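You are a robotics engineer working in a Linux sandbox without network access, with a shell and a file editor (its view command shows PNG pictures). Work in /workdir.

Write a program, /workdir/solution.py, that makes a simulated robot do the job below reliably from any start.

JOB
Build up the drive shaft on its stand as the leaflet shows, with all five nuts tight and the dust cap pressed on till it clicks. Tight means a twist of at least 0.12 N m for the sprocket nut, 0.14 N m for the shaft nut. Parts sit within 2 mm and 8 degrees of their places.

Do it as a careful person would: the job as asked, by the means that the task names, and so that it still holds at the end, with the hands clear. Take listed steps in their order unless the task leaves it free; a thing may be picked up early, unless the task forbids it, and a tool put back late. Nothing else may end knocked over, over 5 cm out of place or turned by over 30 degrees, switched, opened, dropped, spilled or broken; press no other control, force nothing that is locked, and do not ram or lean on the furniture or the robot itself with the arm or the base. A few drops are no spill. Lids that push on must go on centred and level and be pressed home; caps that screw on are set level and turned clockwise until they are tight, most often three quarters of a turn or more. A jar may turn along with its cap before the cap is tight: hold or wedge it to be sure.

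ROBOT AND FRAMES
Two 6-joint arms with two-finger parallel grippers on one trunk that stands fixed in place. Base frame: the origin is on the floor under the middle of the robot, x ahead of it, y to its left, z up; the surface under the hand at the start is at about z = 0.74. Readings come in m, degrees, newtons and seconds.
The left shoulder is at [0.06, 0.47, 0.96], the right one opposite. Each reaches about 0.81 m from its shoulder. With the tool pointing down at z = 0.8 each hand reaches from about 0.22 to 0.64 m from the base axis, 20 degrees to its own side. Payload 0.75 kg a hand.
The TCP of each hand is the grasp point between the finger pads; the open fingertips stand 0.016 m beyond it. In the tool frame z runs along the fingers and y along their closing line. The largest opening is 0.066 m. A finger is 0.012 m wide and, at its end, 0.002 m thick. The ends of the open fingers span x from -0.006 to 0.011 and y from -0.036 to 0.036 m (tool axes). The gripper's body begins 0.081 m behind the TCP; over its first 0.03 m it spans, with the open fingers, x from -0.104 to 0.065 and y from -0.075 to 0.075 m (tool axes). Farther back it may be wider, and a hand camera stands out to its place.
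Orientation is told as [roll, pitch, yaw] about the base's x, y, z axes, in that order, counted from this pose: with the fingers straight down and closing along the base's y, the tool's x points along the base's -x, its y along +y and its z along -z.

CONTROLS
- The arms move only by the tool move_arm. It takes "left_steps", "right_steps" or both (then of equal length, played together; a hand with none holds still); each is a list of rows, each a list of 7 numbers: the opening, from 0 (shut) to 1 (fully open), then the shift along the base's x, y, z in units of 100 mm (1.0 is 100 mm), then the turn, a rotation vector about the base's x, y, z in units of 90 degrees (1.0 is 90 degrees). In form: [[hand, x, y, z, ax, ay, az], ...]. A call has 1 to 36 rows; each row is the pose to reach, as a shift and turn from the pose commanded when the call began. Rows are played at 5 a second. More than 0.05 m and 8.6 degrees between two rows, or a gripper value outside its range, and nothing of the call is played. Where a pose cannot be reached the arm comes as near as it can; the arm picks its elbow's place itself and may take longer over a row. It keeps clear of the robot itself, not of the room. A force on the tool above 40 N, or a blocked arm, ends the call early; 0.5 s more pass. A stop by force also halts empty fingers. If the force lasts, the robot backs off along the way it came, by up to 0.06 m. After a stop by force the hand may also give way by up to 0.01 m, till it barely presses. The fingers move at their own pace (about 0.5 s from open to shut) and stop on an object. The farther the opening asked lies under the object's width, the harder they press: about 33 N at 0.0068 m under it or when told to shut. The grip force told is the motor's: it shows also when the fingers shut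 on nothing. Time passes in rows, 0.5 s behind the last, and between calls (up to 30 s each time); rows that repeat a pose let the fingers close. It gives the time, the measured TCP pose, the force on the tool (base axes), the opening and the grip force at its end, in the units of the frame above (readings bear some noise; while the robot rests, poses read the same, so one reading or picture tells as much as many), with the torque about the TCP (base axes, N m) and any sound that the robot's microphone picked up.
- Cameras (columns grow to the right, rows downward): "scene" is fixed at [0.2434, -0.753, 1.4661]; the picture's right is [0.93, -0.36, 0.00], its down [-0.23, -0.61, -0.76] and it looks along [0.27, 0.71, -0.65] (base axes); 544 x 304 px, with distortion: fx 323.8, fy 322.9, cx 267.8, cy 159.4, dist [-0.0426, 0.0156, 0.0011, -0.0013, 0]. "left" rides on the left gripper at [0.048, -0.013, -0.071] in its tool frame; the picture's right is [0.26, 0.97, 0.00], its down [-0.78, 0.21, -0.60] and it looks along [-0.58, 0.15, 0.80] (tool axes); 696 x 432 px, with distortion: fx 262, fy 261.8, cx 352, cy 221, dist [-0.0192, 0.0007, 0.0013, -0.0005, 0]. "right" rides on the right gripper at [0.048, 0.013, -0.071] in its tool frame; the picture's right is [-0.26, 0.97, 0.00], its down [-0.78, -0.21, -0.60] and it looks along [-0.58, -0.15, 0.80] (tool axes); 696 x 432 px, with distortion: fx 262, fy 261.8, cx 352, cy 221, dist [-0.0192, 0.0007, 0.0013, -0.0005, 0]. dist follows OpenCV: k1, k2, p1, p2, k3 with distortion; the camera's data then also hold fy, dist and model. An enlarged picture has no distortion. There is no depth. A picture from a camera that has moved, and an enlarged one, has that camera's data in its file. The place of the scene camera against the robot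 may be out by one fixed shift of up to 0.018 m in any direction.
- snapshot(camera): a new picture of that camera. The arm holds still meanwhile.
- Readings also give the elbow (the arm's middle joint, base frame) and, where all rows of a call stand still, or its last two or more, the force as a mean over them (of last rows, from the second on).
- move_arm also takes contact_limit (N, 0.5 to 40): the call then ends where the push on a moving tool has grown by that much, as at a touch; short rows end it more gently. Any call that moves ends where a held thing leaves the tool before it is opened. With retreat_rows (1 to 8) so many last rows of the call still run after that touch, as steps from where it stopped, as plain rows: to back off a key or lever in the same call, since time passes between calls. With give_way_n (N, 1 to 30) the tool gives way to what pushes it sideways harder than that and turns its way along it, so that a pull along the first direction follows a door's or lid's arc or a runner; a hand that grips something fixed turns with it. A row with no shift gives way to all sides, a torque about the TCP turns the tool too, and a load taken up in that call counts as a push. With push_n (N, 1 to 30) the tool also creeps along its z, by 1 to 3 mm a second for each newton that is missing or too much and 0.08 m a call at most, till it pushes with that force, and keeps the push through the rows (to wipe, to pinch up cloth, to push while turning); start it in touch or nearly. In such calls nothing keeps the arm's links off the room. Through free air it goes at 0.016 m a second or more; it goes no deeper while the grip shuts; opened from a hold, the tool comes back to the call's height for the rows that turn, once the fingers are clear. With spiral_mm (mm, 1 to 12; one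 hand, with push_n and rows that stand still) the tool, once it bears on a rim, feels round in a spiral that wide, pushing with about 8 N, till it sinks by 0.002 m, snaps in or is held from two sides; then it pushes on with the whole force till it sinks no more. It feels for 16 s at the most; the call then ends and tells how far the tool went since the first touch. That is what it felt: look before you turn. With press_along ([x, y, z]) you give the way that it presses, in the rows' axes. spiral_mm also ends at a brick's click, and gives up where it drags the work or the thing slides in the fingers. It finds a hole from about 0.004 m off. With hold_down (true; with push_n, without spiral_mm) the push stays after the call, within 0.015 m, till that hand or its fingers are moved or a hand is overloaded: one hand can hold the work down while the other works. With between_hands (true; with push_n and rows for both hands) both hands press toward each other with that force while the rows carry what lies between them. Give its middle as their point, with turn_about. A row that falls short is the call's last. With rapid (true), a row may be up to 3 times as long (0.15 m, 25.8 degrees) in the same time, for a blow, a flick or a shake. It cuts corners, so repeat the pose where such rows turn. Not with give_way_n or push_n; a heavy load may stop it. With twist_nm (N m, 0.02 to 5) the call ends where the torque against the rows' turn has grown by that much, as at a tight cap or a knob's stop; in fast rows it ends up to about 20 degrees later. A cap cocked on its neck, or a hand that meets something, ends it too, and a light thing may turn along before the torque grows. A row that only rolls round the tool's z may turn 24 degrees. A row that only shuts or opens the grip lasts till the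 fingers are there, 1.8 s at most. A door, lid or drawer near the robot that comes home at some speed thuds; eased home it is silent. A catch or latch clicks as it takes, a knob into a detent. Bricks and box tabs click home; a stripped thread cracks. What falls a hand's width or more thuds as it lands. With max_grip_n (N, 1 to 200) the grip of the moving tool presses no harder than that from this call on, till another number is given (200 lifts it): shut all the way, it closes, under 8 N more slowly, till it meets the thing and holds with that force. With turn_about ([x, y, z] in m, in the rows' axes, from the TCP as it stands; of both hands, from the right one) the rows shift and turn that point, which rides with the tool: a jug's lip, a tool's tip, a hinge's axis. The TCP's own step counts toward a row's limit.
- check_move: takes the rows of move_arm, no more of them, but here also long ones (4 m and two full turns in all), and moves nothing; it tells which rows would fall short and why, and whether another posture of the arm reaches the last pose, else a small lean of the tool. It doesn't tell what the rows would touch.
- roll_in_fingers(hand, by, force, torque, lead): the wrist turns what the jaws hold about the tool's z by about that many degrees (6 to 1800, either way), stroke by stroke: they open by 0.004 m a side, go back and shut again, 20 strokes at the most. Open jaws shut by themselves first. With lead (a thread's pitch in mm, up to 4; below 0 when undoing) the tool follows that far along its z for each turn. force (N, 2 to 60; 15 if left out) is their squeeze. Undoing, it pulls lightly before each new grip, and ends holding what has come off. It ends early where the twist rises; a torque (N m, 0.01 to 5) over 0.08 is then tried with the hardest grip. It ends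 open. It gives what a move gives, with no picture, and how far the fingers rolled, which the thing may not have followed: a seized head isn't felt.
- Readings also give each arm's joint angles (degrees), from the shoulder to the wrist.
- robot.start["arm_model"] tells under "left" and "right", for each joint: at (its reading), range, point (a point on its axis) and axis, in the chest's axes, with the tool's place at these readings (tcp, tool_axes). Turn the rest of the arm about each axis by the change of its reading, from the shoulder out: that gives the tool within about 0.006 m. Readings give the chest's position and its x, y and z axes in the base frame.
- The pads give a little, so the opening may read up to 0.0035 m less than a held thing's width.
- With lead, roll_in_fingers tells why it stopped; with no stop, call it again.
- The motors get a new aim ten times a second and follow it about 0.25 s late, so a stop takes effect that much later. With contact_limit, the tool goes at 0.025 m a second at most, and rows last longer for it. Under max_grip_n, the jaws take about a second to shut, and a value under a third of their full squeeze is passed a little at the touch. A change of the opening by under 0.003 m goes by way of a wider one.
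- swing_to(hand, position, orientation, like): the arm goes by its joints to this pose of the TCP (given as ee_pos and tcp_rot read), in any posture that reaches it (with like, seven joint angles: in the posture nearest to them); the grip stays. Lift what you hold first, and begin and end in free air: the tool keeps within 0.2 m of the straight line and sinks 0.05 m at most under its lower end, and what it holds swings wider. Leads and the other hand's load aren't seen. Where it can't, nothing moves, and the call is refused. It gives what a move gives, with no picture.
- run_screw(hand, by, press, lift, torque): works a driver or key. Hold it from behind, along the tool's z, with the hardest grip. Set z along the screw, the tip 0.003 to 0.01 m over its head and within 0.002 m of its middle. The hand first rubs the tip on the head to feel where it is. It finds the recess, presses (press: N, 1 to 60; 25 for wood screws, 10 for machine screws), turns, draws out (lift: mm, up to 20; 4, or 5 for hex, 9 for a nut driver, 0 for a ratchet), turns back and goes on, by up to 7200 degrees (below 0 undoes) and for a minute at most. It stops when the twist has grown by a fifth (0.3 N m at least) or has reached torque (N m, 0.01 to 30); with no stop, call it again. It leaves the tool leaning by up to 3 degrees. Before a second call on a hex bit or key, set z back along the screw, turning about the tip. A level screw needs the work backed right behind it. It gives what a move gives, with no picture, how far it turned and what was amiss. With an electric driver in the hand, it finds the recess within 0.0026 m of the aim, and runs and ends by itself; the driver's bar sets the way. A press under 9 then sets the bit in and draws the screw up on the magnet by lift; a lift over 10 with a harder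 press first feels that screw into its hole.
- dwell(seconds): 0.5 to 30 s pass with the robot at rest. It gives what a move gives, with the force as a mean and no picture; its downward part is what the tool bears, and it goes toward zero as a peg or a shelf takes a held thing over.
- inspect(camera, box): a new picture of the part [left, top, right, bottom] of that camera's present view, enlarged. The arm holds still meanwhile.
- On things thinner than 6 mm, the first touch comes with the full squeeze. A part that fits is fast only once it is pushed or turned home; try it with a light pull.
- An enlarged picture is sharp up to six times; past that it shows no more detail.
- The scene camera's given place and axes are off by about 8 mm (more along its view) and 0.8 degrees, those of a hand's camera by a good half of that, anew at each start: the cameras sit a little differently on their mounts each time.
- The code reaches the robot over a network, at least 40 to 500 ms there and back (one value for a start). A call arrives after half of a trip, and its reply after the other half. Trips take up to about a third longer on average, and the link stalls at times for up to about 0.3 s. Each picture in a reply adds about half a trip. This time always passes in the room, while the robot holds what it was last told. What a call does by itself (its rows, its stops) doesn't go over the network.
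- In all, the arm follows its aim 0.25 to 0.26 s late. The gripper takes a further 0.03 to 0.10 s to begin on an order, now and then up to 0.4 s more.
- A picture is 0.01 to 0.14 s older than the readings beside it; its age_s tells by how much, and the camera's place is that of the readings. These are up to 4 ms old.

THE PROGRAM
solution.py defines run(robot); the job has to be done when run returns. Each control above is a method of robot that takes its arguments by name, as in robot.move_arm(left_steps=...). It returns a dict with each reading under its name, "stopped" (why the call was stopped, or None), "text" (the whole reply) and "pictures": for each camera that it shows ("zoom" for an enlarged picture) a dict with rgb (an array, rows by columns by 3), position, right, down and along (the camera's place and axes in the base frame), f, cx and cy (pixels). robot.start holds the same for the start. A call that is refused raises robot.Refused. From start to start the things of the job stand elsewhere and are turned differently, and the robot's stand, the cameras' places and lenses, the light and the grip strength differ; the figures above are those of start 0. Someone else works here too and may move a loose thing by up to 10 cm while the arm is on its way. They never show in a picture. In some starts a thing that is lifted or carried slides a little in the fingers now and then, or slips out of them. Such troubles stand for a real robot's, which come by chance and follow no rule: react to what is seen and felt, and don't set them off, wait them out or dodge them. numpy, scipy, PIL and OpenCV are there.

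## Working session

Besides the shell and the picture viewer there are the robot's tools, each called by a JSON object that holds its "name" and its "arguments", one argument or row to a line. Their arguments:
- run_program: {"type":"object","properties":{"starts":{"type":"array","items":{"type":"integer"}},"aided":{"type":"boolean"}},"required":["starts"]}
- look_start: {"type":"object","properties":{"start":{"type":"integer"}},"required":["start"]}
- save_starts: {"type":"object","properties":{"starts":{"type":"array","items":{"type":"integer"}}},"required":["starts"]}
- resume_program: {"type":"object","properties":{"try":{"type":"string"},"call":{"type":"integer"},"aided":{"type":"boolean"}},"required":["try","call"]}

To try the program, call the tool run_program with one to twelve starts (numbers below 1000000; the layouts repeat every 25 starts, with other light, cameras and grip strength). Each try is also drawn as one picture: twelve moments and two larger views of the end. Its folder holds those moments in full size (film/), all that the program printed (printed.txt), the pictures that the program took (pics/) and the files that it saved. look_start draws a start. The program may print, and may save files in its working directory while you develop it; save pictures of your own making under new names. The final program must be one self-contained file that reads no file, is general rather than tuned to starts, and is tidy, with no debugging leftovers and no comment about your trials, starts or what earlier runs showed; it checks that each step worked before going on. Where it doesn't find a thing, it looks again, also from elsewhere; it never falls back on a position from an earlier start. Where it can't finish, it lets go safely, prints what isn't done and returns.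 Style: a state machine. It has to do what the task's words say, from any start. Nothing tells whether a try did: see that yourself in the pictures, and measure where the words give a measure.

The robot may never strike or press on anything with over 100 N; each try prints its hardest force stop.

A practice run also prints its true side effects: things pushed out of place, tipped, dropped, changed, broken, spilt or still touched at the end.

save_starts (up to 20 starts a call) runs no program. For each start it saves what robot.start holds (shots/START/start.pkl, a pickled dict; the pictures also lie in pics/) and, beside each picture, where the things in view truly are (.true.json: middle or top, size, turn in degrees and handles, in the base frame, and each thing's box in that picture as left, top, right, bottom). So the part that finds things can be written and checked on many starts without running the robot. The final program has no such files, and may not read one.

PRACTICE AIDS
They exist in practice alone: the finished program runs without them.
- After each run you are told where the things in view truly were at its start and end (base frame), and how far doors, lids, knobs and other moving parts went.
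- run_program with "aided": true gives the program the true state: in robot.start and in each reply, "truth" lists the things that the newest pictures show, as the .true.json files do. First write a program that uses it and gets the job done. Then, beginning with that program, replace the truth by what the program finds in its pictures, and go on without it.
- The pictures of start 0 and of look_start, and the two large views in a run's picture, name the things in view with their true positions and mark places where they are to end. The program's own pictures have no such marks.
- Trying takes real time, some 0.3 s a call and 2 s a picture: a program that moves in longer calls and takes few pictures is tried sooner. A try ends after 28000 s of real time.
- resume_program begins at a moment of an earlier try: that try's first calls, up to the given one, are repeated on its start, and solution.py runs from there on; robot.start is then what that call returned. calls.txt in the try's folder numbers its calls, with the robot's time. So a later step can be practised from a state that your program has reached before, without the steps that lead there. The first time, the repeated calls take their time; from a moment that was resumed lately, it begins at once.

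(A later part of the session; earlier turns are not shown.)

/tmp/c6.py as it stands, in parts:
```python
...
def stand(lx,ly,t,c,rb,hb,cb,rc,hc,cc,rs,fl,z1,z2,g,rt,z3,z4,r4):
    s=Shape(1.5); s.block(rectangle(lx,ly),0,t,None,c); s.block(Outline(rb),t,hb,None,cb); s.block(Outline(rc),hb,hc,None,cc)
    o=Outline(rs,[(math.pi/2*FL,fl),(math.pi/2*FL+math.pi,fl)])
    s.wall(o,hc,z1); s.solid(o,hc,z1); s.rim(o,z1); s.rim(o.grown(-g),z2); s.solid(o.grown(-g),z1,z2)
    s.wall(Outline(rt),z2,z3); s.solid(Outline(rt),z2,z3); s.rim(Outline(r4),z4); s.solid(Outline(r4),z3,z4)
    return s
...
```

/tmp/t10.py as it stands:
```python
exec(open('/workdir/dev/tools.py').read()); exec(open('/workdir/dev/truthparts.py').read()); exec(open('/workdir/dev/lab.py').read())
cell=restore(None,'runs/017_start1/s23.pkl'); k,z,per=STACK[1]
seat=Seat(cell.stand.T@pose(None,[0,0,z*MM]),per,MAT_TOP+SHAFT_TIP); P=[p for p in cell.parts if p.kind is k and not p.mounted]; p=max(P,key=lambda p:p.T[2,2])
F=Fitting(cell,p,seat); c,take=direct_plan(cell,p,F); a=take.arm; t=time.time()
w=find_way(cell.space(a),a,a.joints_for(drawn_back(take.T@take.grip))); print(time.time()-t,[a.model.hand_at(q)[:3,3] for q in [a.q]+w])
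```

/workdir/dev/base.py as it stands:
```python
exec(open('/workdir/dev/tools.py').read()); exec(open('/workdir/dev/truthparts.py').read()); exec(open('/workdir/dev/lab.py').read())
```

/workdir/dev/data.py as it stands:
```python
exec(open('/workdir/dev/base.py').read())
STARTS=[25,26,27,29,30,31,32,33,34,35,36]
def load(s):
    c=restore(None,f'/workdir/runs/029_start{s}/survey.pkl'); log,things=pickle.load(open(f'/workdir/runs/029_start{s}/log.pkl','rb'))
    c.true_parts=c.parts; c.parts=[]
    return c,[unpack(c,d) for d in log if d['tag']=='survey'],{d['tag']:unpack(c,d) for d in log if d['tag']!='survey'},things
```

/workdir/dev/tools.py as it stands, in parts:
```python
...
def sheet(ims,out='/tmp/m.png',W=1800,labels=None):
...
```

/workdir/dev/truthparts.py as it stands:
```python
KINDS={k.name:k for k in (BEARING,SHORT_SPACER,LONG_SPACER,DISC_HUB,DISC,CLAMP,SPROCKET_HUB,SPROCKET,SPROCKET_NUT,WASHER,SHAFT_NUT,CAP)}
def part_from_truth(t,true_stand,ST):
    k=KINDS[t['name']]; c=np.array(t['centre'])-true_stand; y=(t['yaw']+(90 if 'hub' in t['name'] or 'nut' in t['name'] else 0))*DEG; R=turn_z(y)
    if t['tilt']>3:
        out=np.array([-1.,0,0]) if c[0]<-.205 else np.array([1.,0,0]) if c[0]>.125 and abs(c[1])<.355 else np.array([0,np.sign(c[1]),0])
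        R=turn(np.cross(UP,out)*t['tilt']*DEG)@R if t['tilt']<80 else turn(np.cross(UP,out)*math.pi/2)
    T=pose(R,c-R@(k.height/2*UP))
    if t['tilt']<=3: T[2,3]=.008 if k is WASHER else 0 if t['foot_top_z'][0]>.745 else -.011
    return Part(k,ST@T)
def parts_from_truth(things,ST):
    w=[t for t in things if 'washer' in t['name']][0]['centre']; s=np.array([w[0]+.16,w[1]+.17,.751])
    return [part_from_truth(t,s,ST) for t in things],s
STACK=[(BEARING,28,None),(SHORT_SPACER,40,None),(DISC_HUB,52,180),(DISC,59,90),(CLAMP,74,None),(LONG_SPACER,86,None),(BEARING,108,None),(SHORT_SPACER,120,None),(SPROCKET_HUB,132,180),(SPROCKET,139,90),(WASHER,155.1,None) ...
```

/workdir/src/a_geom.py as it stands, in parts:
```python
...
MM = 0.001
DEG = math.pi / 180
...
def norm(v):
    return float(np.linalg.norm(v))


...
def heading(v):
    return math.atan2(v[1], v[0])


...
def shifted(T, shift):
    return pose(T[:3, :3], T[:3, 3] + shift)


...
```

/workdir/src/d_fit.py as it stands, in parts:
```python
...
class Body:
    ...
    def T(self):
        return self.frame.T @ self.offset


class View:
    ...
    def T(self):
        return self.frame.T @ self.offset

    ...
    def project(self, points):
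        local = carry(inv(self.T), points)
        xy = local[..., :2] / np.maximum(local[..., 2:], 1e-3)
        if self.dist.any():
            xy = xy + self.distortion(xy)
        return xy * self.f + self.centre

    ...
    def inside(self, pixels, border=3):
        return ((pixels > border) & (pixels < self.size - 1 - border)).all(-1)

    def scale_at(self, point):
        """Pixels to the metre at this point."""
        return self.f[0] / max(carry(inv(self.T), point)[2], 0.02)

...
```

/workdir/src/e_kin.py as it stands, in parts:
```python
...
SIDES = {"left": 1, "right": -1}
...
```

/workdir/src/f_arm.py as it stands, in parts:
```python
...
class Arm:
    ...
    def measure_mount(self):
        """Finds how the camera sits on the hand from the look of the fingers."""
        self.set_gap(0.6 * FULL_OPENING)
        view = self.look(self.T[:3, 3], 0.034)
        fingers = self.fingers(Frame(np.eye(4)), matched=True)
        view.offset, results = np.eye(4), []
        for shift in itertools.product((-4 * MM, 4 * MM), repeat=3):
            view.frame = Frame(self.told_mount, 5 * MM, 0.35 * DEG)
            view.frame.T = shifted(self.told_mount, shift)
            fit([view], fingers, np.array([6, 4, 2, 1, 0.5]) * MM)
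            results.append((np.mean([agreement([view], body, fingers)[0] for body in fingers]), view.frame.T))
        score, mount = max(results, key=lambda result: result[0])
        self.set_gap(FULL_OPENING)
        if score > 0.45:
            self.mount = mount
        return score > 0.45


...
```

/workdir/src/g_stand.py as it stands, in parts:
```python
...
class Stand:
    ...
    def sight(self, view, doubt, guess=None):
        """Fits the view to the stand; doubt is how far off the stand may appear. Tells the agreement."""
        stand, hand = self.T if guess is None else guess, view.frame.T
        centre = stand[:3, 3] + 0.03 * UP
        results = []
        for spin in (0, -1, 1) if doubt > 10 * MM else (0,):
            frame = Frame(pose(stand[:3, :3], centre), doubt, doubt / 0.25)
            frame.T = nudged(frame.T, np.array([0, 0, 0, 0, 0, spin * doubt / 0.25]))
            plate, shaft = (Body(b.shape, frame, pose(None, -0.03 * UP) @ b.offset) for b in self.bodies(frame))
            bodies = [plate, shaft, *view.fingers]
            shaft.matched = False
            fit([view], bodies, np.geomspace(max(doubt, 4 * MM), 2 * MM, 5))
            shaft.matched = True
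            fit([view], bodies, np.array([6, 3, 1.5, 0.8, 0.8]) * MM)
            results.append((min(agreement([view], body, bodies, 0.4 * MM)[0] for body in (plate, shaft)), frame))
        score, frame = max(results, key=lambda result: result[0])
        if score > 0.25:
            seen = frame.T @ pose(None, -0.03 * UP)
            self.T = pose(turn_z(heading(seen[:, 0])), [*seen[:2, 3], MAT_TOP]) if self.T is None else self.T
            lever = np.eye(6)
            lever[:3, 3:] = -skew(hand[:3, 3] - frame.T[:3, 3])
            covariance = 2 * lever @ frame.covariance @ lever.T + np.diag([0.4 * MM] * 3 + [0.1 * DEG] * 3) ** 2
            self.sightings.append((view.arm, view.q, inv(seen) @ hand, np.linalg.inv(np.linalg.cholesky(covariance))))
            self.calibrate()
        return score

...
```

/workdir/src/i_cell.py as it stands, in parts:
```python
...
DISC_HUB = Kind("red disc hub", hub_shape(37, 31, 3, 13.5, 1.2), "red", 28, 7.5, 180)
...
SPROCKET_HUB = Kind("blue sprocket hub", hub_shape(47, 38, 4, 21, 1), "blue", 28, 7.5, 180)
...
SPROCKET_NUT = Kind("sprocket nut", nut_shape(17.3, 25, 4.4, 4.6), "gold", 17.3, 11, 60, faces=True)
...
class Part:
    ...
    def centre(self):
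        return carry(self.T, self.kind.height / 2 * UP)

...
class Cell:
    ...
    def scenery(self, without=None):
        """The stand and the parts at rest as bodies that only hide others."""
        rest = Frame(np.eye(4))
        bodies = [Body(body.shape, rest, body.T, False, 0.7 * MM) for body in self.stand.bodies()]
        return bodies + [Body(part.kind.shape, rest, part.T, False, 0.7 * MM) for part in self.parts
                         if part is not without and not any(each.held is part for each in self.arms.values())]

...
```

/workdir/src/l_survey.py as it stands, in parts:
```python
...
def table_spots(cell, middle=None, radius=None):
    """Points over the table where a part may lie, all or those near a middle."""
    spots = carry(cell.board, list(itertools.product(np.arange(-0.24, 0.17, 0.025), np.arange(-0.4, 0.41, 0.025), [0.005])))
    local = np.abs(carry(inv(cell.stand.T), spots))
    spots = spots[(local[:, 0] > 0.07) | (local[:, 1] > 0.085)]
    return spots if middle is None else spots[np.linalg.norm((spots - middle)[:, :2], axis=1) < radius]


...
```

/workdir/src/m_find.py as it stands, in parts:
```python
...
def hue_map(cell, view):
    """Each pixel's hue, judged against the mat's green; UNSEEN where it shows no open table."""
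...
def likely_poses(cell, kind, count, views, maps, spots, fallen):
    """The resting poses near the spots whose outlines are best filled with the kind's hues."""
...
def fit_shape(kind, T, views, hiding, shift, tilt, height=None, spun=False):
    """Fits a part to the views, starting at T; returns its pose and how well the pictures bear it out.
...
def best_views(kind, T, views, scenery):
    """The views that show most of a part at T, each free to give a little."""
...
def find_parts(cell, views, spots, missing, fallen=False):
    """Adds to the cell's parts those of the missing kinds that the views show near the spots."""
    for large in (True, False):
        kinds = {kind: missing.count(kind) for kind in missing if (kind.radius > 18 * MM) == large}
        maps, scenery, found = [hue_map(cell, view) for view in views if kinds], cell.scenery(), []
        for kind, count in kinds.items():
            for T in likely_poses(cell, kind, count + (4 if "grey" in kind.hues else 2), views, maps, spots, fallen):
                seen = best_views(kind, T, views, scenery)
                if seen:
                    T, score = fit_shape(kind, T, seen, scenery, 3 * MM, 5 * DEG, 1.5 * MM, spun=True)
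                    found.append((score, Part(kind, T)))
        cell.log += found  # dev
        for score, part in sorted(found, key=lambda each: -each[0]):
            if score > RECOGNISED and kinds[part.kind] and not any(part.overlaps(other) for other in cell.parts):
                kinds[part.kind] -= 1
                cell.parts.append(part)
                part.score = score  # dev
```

```bash
cd /workdir; cat > dev/ed.py <<'E'
def sub(path,a,b,n=1):
    path='/workdir/'+path; s=open(path).read(); assert a in s,(path,a); open(path,'w').write(s.replace(a,b,n))
def between(path,a,b,new):
    path='/workdir/'+path; s=open(path).read(); i=s.index(a); j=s.index(b,i) if b else len(s); open(path,'w').write(s[:i]+new+s[j:])
E
python3 - <<'E'
exec(open('/workdir/dev/ed.py').read())
sub('src/g_stand.py','[plate, shaft, *view.fingers]','[plate, shaft]')
sub('src/f_arm.py','view.offset, results = np.eye(4), []','view.offset, view.fingers, results = np.eye(4), [], []')
sub('src/m_find.py','''    for large in (True, False):
        kinds = {kind: missing.count(kind) for kind in missing if (kind.radius > 18 * MM) == large}''','''    for least, most in ((30 * MM, 1.0), (18 * MM, 30 * MM), (0.0, 18 * MM)):
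        kinds = {kind: missing.count(kind) for kind in missing if least < kind.radius <= most}''')
E
python3 -m cProfile -s cumtime dev/t10.py 29 | head -48 | cut -c1-150
```

```text
start 29 16 parts 31 s 99 fits
  clamp plate  0.47 e [ 3.6  2.2 -2.3] tilt 28/27 yaw 0 []
  sprocket nut 0.55 e [ 0.3  0.2 -0.9] tilt 1/0 yaw -30 [(0.18, 'sprocket ', 38), (0.17, 'sprocket ', 25)]
  MISSED shaft nut [ 0.28 -0.18  0.74] 0 []
  best false [(0.19, 'dust cap'), (0.19, 'long spac'), (0.18, 'dust cap')]
         11943202 function calls (11888998 primitive calls) in 32.441 seconds

   Ordered by: cumulative time

   ncalls  tottime  percall  cumtime  percall filename:lineno(function)
    556/1    0.012    0.000   32.442   32.442 {built-in method builtins.exec}
        1    0.004    0.004   32.442   32.442 t10.py:1(<module>)
        1    0.004    0.004   31.175   31.175 m_find.py:145(find_parts)
       99    0.005    0.000   19.783    0.200 m_find.py:100(fit_shape)
     4761    0.430    0.000   12.861    0.003 d_fit.py:120(visible_edges)
     1106    0.112    0.000   11.811    0.011 d_fit.py:224(agreement)
       84    0.014    0.000   11.093    0.132 m_find.py:110(try_spins)
     6189    0.561    0.000   10.854    0.002 d_fit.py:106(in_sight)
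      141    0.475    0.003    7.873    0.056 d_fit.py:159(fit)
   421879    7.687    0.000    7.687    0.000 {method 'reduce' of 'numpy.ufunc' objects}
       12    0.202    0.017    6.715    0.560 m_find.py:74(likely_poses)
    14788    0.363    0.000    6.419    0.000 b_model.py:163(hides)
    49160    2.710    0.000    6.010    0.000 b_model.py:14(span)
       24    0.606    0.025    4.958    0.207 m_find.py:29(share_of_hues)
     4761    1.242    0.000    4.709    0.001 d_fit.py:140(edges_across)
       42    0.809    0.019    3.705    0.088 m_find.py:13(hue_map)
   142346    0.077    0.000    3.635    0.000 {method 'sum' of 'numpy.ndarray' objects}
   142346    0.042    0.000    3.558    0.000 _methods.py:49(_sum)
    16341    1.573    0.000    3.106    0.000 d_fit.py:60(project)
    54353    0.881    0.000    2.781    0.000 numeric.py:1556(cross)
    11580    0.678    0.000    2.230    0.000 d_fit.py:77(inside)
       74    0.005    0.000    2.091    0.028 __init__.py:1(<module>)
     4761    0.470    0.000    1.946    0.000 d_fit.py:98(edge_strength)
   119383    1.902    0.000    1.922    0.000 a_geom.py:34(carry)
   168160    0.481    0.000    1.786    0.000 numeric.py:1482(moveaxis)
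     4761    0.328    0.000    1.626    0.000 b_model.py:150(edges)
    11580    0.016    0.000    1.551    0.000 {method 'all' of 'numpy.ndarray' objects}
    16232    0.010    0.000    1.546    0.000 _methods.py:66(_all)
    14895    0.266    0.000    1.240    0.000 m_find.py:50(resting_poses)
   336362    0.693    0.000    1.084    0.000 numeric.py:1420(normalize_axis_tuple)
    78260    0.365    0.000    1.026    0.000 _linalg.py:2623(norm)
        1    0.000    0.000    1.024    1.024 <string>:1(<module>)
168407/132371    0.087    0.000    1.020    0.000 {built-in method builtins.sorted}
    44700    0.030    0.000    1.007    0.000 {method 'max' of 'numpy.ndarray' objects}
    66940    0.036    0.000    0.991    0.000 {method 'min' of 'numpy.ndarray' objects}
    44702    0.015    0.000    0.977    0.000 _methods.py:41(_amax)
    24408    0.049    0.000    0.974    0.000 fromnumeric.py:51(_wrapfunc)
       99    0.002    0.000    0.965    0.010 m_find.py:129(best_views)
```

```bash
cd /workdir; export OMP_NUM_THREADS=1 OPENBLAS_NUM_THREADS=1; python3 dev/t10.py 25 26 27 30 31 > /tmp/o1 & python3 dev/t10.py 32 33 34 35 36 > /tmp/o2; wait; cat /tmp/o1 /tmp/o2 | grep -v "sprocket nut 0.[5-9].*yaw -\?\(2[6-9]\|30\)"
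```

```text
start 25 17 parts 30 s 107 fits
  brake disc   0.66 e [0.3 0.6 0.7] tilt 8/8 yaw -31 [(0.29, 'chain spr', 8), (0.12, 'chain spr', 8)]
  clamp plate  0.55 e [ 1.2 -0.6 -0.2] tilt 28/27 yaw 0 []
  best false [(0.24, 'long spac'), (0.18, 'clamp pla'), (0.16, 'long spac')]
start 26 16 parts 26 s 92 fits
  short spacer 0.49 e [-0.8  1.   0.7] tilt 39/39 yaw 0 [(0.39, 'shaft nut', 54), (0.31, 'shaft nut', 36)]
  sprocket nut 0.48 e [ 2.2 -0.2 -1.9] tilt 1/0 yaw -30 [(0.18, 'sprocket ', 30), (0.18, 'clamp pla', 20)]
  MISSED shaft nut [ 0.29 -0.15  0.75] 43 []
  best false [(0.16, 'dust cap'), (0.14, 'sprocket '), (0.13, 'long spac')]
start 27 16 parts 27 s 87 fits
  brake disc   0.58 e [0.5 0.8 1.1] tilt 9/9 yaw -31 [(0.29, 'chain spr', 9), (0.11, 'chain spr', 5)]
  ball bearing 0.45 e [ 2.3  2.9 -0.7] tilt 4/0 yaw 0 []
  MISSED blue sprocket hub [ 0.44 -0.41  0.75] 0 [(0.14, 'blue spro', 4)]
  best false [(0.31, 'shaft was'), (0.29, 'shaft was'), (0.29, 'long spac')]
start 30 16 parts 27 s 89 fits
  red disc hub 0.51 e [ 0.9  0.3 -0.2] tilt 15/15 yaw 0 []
  chain sprock 0.50 e [ 2.3 -0.3 -1.3] tilt 0/0 yaw 0 [(0.11, 'brake dis', 1)]
  MISSED sprocket nut [ 0.66 -0.07  0.75] 91 [(0.36, 'sprocket ', 90), (0.34, 'sprocket ', 84)]
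  sprocket nut 0.47 e [ 1.2 -0.5 -1.5] tilt 1/0 yaw -30 [(0.19, 'sprocket ', 94), (0.18, 'sprocket ', 89)]
  sprocket nut 0.49 e [ 0.9  0.3 -0.5] tilt 1/0 yaw 30 [(0.21, 'sprocket ', 96), (0.2, 'sprocket ', 101)]
  shaft nut    0.52 e [ 0.  -0.  -0.2] tilt 1/0 yaw 30 [(0.26, 'short spa', 16)]
  best false [(0.36, 'sprocket '), (0.34, 'sprocket '), (0.18, 'long spac')]
start 31 17 parts 25 s 98 fits
  ball bearing 0.51 e [ 1.2 -1.8 -0.2] tilt 1/0 yaw 0 []
  shaft nut    0.54 e [-0.2 -0.1 -1. ] tilt 1/0 yaw 29 [(0.2, 'shaft nut', 76), (0.19, 'shaft was', 20)]
  best false [(0.25, 'dust cap'), (0.15, 'red disc '), (0.13, 'dust cap')]
start 32 16 parts 27 s 80 fits
  MISSED ball bearing [0.57 0.41 0.76] 0 [(0.53, 'short spa', 2), (0.43, 'shaft was', 9)]
  chain sprock 0.50 e [ 1.6 -0.4 -1.9] tilt 6/6 yaw -0 []
  shaft washer 0.54 e [ 0.5  1.1 -0.5] tilt 2/0 yaw 0 [(0.22, 'dust cap', 14), (0.22, 'ball bear', 11)]
  best false [(0.53, 'short spa'), (0.43, 'shaft was'), (0.42, 'dust cap')]
start 33 17 parts 25 s 84 fits
  brake disc   0.62 e [-0.3  1.   1. ] tilt 0/0 yaw -29 [(0.27, 'chain spr', 0)]
  long spacer  0.60 e [ 1.4  1.3 -3.3] tilt 28/31 yaw 0 [(0.29, 'long spac', 105), (0.21, 'long spac', 13)]
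  best false [(0.24, 'long spac'), (0.14, 'blue spro'), (0.13, 'shaft was')]
start 34 17 parts 24 s 82 fits
  blue sprocke 0.53 e [ 1.3  0.6 -0.3] tilt 11/11 yaw -0 []
  chain sprock 0.51 e [ 2.8 -0.  -1.5] tilt 0/0 yaw -0 [(0.25, 'brake dis', 2), (0.16, 'brake dis', 1)]
  sprocket nut 0.48 e [ 1.5 -1.1 -1.6] tilt 2/0 yaw 30 [(0.23, 'sprocket ', 108), (0.19, 'sprocket ', 32)]
  shaft nut    0.53 e [-0.2  0.1  0.3] tilt 2/0 yaw -30 [(0.23, 'short spa', 9)]
  short spacer 0.49 e [-0.1  0.   0.1] tilt 2/0 yaw 0 [(0.22, 'shaft was', 8), (0.22, 'shaft was', 55)]
  best false [(0.28, 'long spac'), (0.12, 'long spac'), (0.12, 'shaft was')]
start 35 15 parts 30 s 85 fits
  ball bearing 0.54 e [0.4 0.3 0.3] tilt 0/0 yaw 0 []
  short spacer 0.54 e [1.  0.3 0.4] tilt 1/0 yaw 0 [(0.3, 'dust cap', 5), (0.28, 'shaft nut', 8)]
  red disc hub 0.54 e [0.8 0.4 1.1] tilt 0/0 yaw 0 []
  long spacer  0.53 e [ 0.   0.3 -0.2] tilt 90/90 yaw 0 [(0.19, 'long spac', 6)]
  short spacer 0.54 e [ 1.1  0.9 -0.2] tilt 1/0 yaw 0 [(0.29, 'shaft nut', 4), (0.28, 'dust cap', 15)]
  sprocket nut 0.46 e [-0.   0.1 -0.5] tilt 1/0 yaw 30 [(0.17, 'sprocket ', 98), (0.15, 'sprocket ', 82)]
  MISSED sprocket nut [ 0.3  -0.03  0.76] 0 []
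  MISSED shaft nut [ 0.41 -0.39  0.74] 0 []
  best false [(0.17, 'dust cap'), (0.1, 'brake dis'), (0.1, 'shaft was')]
start 36 14 parts 25 s 85 fits
  MISSED red disc hub [0.65 0.07 0.76] 15 [(0.26, 'red disc ', 14), (0.21, 'ball bear', 18)]
  MISSED ball bearing [0.45 0.41 0.75] 0 [(0.54, 'short spa', 1), (0.43, 'shaft was', 12)]
  sprocket nut 0.48 e [ 1.7 -1.3 -1.4] tilt 2/0 yaw 29 [(0.3, 'sprocket ', 96), (0.29, 'sprocket ', 97)]
  MISSED shaft nut [0.41 0.06 0.76] 0 []
  best false [(0.54, 'short spa'), (0.43, 'shaft was'), (0.26, 'red disc ')]
```

```bash
cd /workdir; cat > dev/t11.py <<'E'
exec(open('/workdir/dev/data.py').read())
PAL=np.array([(0,90,0),(150,110,70),(200,200,200),(255,220,0),(0,0,255),(200,0,255),(255,0,0),(0,0,0)],np.uint8)
ims=[];labs=[]
for a in sys.argv[1:]:
    s,x,y=a.split(','); c,V,C,th=load(int(s)); p=min(c.true_parts,key=lambda p:norm(p.centre[:2]-[float(x),float(y)])); n=0
    for k,v in sorted(enumerate(V),key=lambda kv:-kv[1].scale_at(p.centre)):
        u=v.project(p.centre)
        if v.inside(u,-5) and n<3:
            r=(p.kind.radius+.014)*v.scale_at(p.centre); M=np.array([[r/80,0,u[0]-r],[0,r/80,u[1]-r]]); n+=1
            f=lambda im,fl:cv2.warpAffine(im,M,(160,160),flags=fl|cv2.WARP_INVERSE_MAP)
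            ims.append(np.vstack([f(v.rgb,cv2.INTER_CUBIC),f(PAL[hue_map(c,v)],0)])); labs.append(f'{s} {p.kind.name[:9]} {v.scale_at(p.centre)/1e3:.1f}')
sheet(ims,W=1930,labels=labs)
E
python3 dev/t11.py 29,.28,-.18 26,.29,-.15 27,.44,-.41 30,.66,-.07 32,.57,.41 35,.3,-.03 35,.41,-.39 36,.65,.07 36,.45,.41 36,.41,.06
```

```text
(no output)
```

View /tmp/m.png

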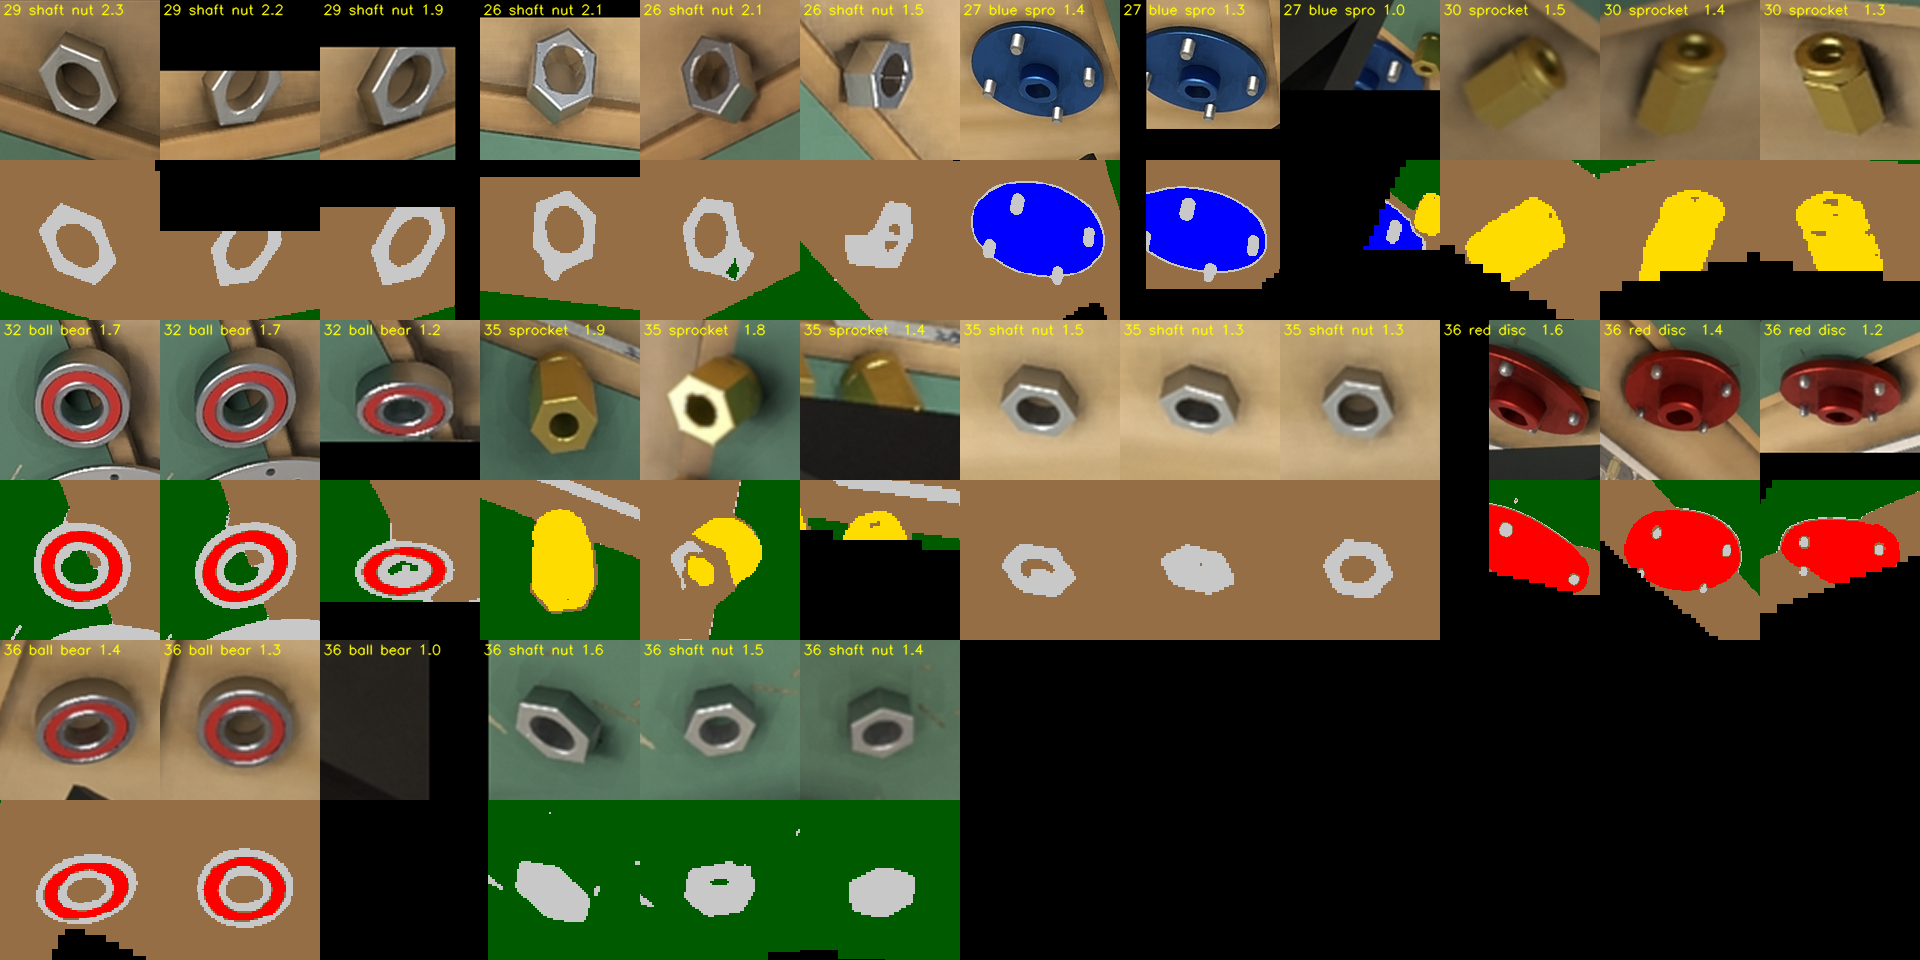

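```bash
cd /workdir; cat > /tmp/a.py <<'E'
exec(open('/workdir/dev/data.py').read())
for s in STARTS:
    c,V,C,th=load(s); R=[]
    for k,p in enumerate(c.true_parts):
        if abs(p.T[2,2])<.9 or p.kind.faces: continue
        for v in V:
            if not best_views(p.kind,p.T,[v],c.scenery()): continue
            r=max([fit_shape(p.kind,shifted(p.T,np.r_[d,0]*1e-3),[v],c.scenery(),4*MM,1*DEG,.3*MM) for d in ([0,0],[4,3],[4,-3],[-4,0])],key=lambda r:r[1])
            if r[1]>.45: R.append([SIDES[v.arm.hand],*(r[0][:2,3]-p.T[:2,3])*1e3])
    R=np.array(R); 
    print(s,len(R),*[f'{h}: mean {R[R[:,0]==h,1:].mean(0).round(1)} sd {R[R[:,0]==h,1:].std(0).round(1)} max {np.linalg.norm(R[R[:,0]==h,1:],axis=1).max():.1f}' for h in (1,-1)],(c.stand.T[:2,3]-c.true_stand[:2])*1e3,heading(c.stand.T[:,0])/DEG)
E
OMP_NUM_THREADS=1 python3 /tmp/a.py
```

```text
25 33 1: mean [0.2 0.4] sd [0.3 0.4] max 1.2 -1: mean [ 0.5 -0. ] sd [0.7 0.8] max 2.7 [7.53 4.99] 0.5940128969260036
26 32 1: mean [-0.4  0.3] sd [0.5 0.8] max 1.9 -1: mean [-0.2 -0.4] sd [0.6 0.7] max 1.6 [3.06 1.47] 0.11002647579745563
27 35 1: mean [0.7 0. ] sd [0.7 0.8] max 2.1 -1: mean [-0.   0.2] sd [0.5 0.6] max 1.4 [ 0.55 -1.09] -0.005559342810282366
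29 32 1: mean [-0.1  0.6] sd [0.6 0.6] max 1.6 -1: mean [ 0.1 -0. ] sd [0.3 0.4] max 1.0 [0.45 0.26] -0.4963551682367216
30 34 1: mean [ 0.  -0.1] sd [0.4 0.5] max 1.0 -1: mean [0.6 0.4] sd [0.4 0.6] max 1.5 [1.79 3.13] 0.19791054198260152
31 37 1: mean [0.2 0.5] sd [0.7 0.6] max 2.1 -1: mean [ 0.8 -0.7] sd [0.5 0.5] max 2.3 [ 1.35 -1.79] -0.6221104525177039
32 33 1: mean [-0.   0.4] sd [0.4 0.7] max 2.0 -1: mean [-0.1  0.4] sd [0.4 0.5] max 1.4 [-1.1   3.83] 0.46651985882385816
33 33 1: mean [0.4 0.3] sd [0.5 0.8] max 2.2 -1: mean [ 0.2 -0.4] sd [0.  0.3] max 0.8 [ 2.94 -4.64] -0.493795153256768
34 35 1: mean [ 0.4 -0.2] sd [0.5 0.8] max 2.3 -1: mean [0.6 0.2] sd [0.5 0.6] max 1.6 [2.04 2.33] 0.1687031845487854
35 33 1: mean [1.2 0.2] sd [0.5 0.4] max 2.4 -1: mean [ 0.3 -0. ] sd [0.6 0.6] max 1.8 [ 0.99 -1.86] -0.4885548523806268
36 33 1: mean [0.5 0.5] sd [0.5 0.8] max 2.1 -1: mean [0.4 0.2] sd [0.5 0.8] max 2.5 [11.77  1.16] 0.31203313572783997
```

```bash
cd /workdir; cat > /tmp/a.py <<'E'
exec(open('/workdir/dev/data.py').read())
for s,kind in ((27,SPROCKET_HUB),(36,DISC_HUB),(30,SPROCKET_NUT),(35,SPROCKET_NUT)):
    c,V,C,th=load(s); maps=[hue_map(c,v) for v in V]
    for T in likely_poses(c,kind,3+3*(kind is SPROCKET_NUT),V,maps,table_spots(c),False):
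        p=min([p for p in c.true_parts if p.kind is kind],key=lambda p:norm(p.T[:3,3]-T[:3,3]))
        seen=best_views(kind,T,V,c.scenery()); r=fit_shape(kind,T,seen,c.scenery(),3*MM,5*DEG,1.5*MM,True)
        print(s,p.centre,((T@kind.middle)[:3,3]-p.centre)*1e3,round(math.acos(T[2,2])/DEG),len(seen),((r[0]@kind.middle)[:3,3]-p.centre)*1e3,round(r[1],2))
E
OMP_NUM_THREADS=1 python3 /tmp/a.py
```

```text
27 [ 0.44 -0.41  0.75] [-14.17  -7.17   0.  ] 0 2 [-12.08  -4.69   0.58] 0.14
27 [ 0.44 -0.41  0.75] [-22.    24.17   6.56] 8 2 [-18.31  24.07   7.77] 0.09
27 [ 0.44 -0.41  0.75] [-53.33  32.01   7.31] 9 2 [-49.56  32.1    6.32] 0.1
27 [ 0.44 -0.41  0.75] [-2.41 43.75  8.86] 11 3 [ 1.17 47.5   5.91] 0.08
27 [ 0.44 -0.41  0.75] [ 9.34 51.58 11.  ] 0 3 [12.46 52.64 10.14] 0.08
36 [0.65 0.07 0.76] [10.35 -3.78 -1.86] 12 3 [ 6.56 -4.63 -2.39] 0.26
36 [0.65 0.07 0.76] [38.1  -3.63 -9.  ] 0 3 [38.56 -6.39 -9.77] 0.09
36 [0.65 0.07 0.76] [50.44 -3.56 -9.  ] 0 3 [ 49.33  -6.34 -10.35] 0.07
36 [0.65 0.07 0.76] [31.74 33.34 -9.  ] 0 3 [31.01 35.8  -9.47] 0.09
36 [0.65 0.07 0.76] [22.47 36.37 -3.18] 9 3 [24.75 36.68 -2.67] 0.08
30 [ 0.3  -0.02  0.76] [-0.5  0.5  0. ] 0 3 [ 0.64 -0.32 -0.81] 0.55
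30 [ 0.3  -0.02  0.76] [ 4.49  3.02 -2.51] 90 3 [ 2.87  2.88 -2.96] 0.17
30 [ 0.66 -0.07  0.75] [11.   -0.96  0.99] 90 3 [ 6.75 -1.03 -0.44] 0.36
30 [ 0.66 -0.07  0.75] [8.49 1.53 3.5 ] 0 3 [10.78  0.54  4.03] 0.1
30 [ 0.35 -0.37  0.75] [ 0.5 -1.   0. ] 0 2 [ 1.16 -0.5  -1.54] 0.47
30 [ 0.35 -0.37  0.75] [ 5.49  4.02 -2.51] 90 2 [ 3.27  2.82 -3.11] 0.19
30 [ 0.3  -0.02  0.76] [ 79.14 103.27  -2.51] 90 3 [ 78.74 103.53  -4.64] 0.23
30 [ 0.3  -0.02  0.76] [ 69.14 103.24   0.  ] 0 3 [ 68.15 104.42   0.49] 0.17
30 [ 0.44 -0.22  0.76] [-1.  -0.5  0. ] 0 3 [ 0.95  0.27 -0.53] 0.49
30 [ 0.44 -0.22  0.76] [ 1.48  4.51 -2.51] 90 3 [ 0.    3.47 -3.48] 0.21
30 [ 0.66 -0.07  0.75] [-4.   -1.01  6.12] 25 3 [-4.   -0.15  5.7 ] 0.15
30 [ 0.66 -0.07  0.75] [0.98 6.5  0.99] 90 3 [-1.25  4.43  0.3 ] 0.15
30 [ 0.66 -0.07  0.75] [0.99 4.   3.5 ] 0 3 [-0.74  5.75  3.7 ] 0.13
30 [ 0.3  -0.02  0.76] [ 4.49  3.02 -2.51] 90 3 [ 2.72  3.06 -2.19] 0.22
30 [ 0.66 -0.07  0.75] [11.   -0.96  0.99] 90 3 [ 5.74 -1.44 -0.27] 0.34
30 [ 0.35 -0.37  0.75] [ 5.49  4.02 -2.51] 90 2 [ 2.57  3.83 -3.82] 0.18
30 [ 0.3  -0.02  0.76] [ 79.14 103.27  -2.51] 90 3 [ 79.52 102.73  -3.99] 0.22
30 [ 0.44 -0.22  0.76] [ 1.48  4.51 -2.51] 90 3 [ 1.65  4.75 -5.12] 0.2
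30 [ 0.66 -0.07  0.75] [0.98 6.5  0.99] 90 3 [0.5  3.61 1.33] 0.16
35 [ 0.41 -0.09  0.76] [-0.5 -0.5  0. ] 0 3 [ 0.94  0.17 -0.8 ] 0.52
35 [ 0.41 -0.09  0.76] [ 7.04  4.44 -2.51] 90 3 [ 5.05  5.5  -3.83] 0.19
35 [ 0.3  -0.03  0.76] [137.55 239.84  -2.51] 90 3 [141.3  238.39  -2.52] 0.22
35 [ 0.3  -0.03  0.76] [132.59 244.88   0.  ] 0 3 [131.19 244.42  -0.51] 0.16
35 [ 0.36 -0.1   0.76] [-0.01 -1.    0.  ] 0 3 [ 1.59  1.39 -1.78] 0.55
35 [ 0.36 -0.1   0.76] [ 5.03  3.96 -2.51] 90 3 [ 5.32  4.98 -5.7 ] 0.19
35 [ 0.3  -0.07  0.76] [0.51 1.5  0.  ] 0 3 [-0.01  0.1  -0.5 ] 0.46
35 [ 0.3  -0.07  0.76] [ 3.03  3.97 -2.51] 90 3 [ 2.91  4.57 -2.09] 0.17
35 [ 0.3  -0.03  0.76] [132.46 229.88  -2.51] 90 3 [130.01 230.91  -3.95] 0.17
35 [ 0.3  -0.03  0.76] [132.46 229.88   0.  ] 0 3 [133.   229.15  -0.26] 0.15
35 [ 0.36 -0.1   0.76] [-2.4  11.52 -2.51] 90 3 [-3.18  7.1  -3.05] 0.14
35 [ 0.36 -0.1   0.76] [7.58 8.94 0.  ] 0 3 [ 8.38  7.72 -1.68] 0.13
35 [ 0.41 -0.09  0.76] [ 7.04  4.44 -2.51] 90 3 [ 5.62  4.51 -0.82] 0.16
35 [ 0.3  -0.03  0.76] [137.55 239.84  -2.51] 90 3 [140.14 236.96  -3.96] 0.21
35 [ 0.36 -0.1   0.76] [ 5.03  3.96 -2.51] 90 3 [ 5.08  2.89 -3.75] 0.17
35 [ 0.3  -0.07  0.76] [ 3.03  3.97 -2.51] 90 3 [ 1.94  3.35 -3.16] 0.15
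35 [ 0.3  -0.03  0.76] [132.46 229.88  -2.51] 90 3 [129.87 231.03  -4.17] 0.17
35 [ 0.36 -0.1   0.76] [-2.4  11.52 -2.51] 90 3 [-2.92  8.91 -1.61] 0.1
```

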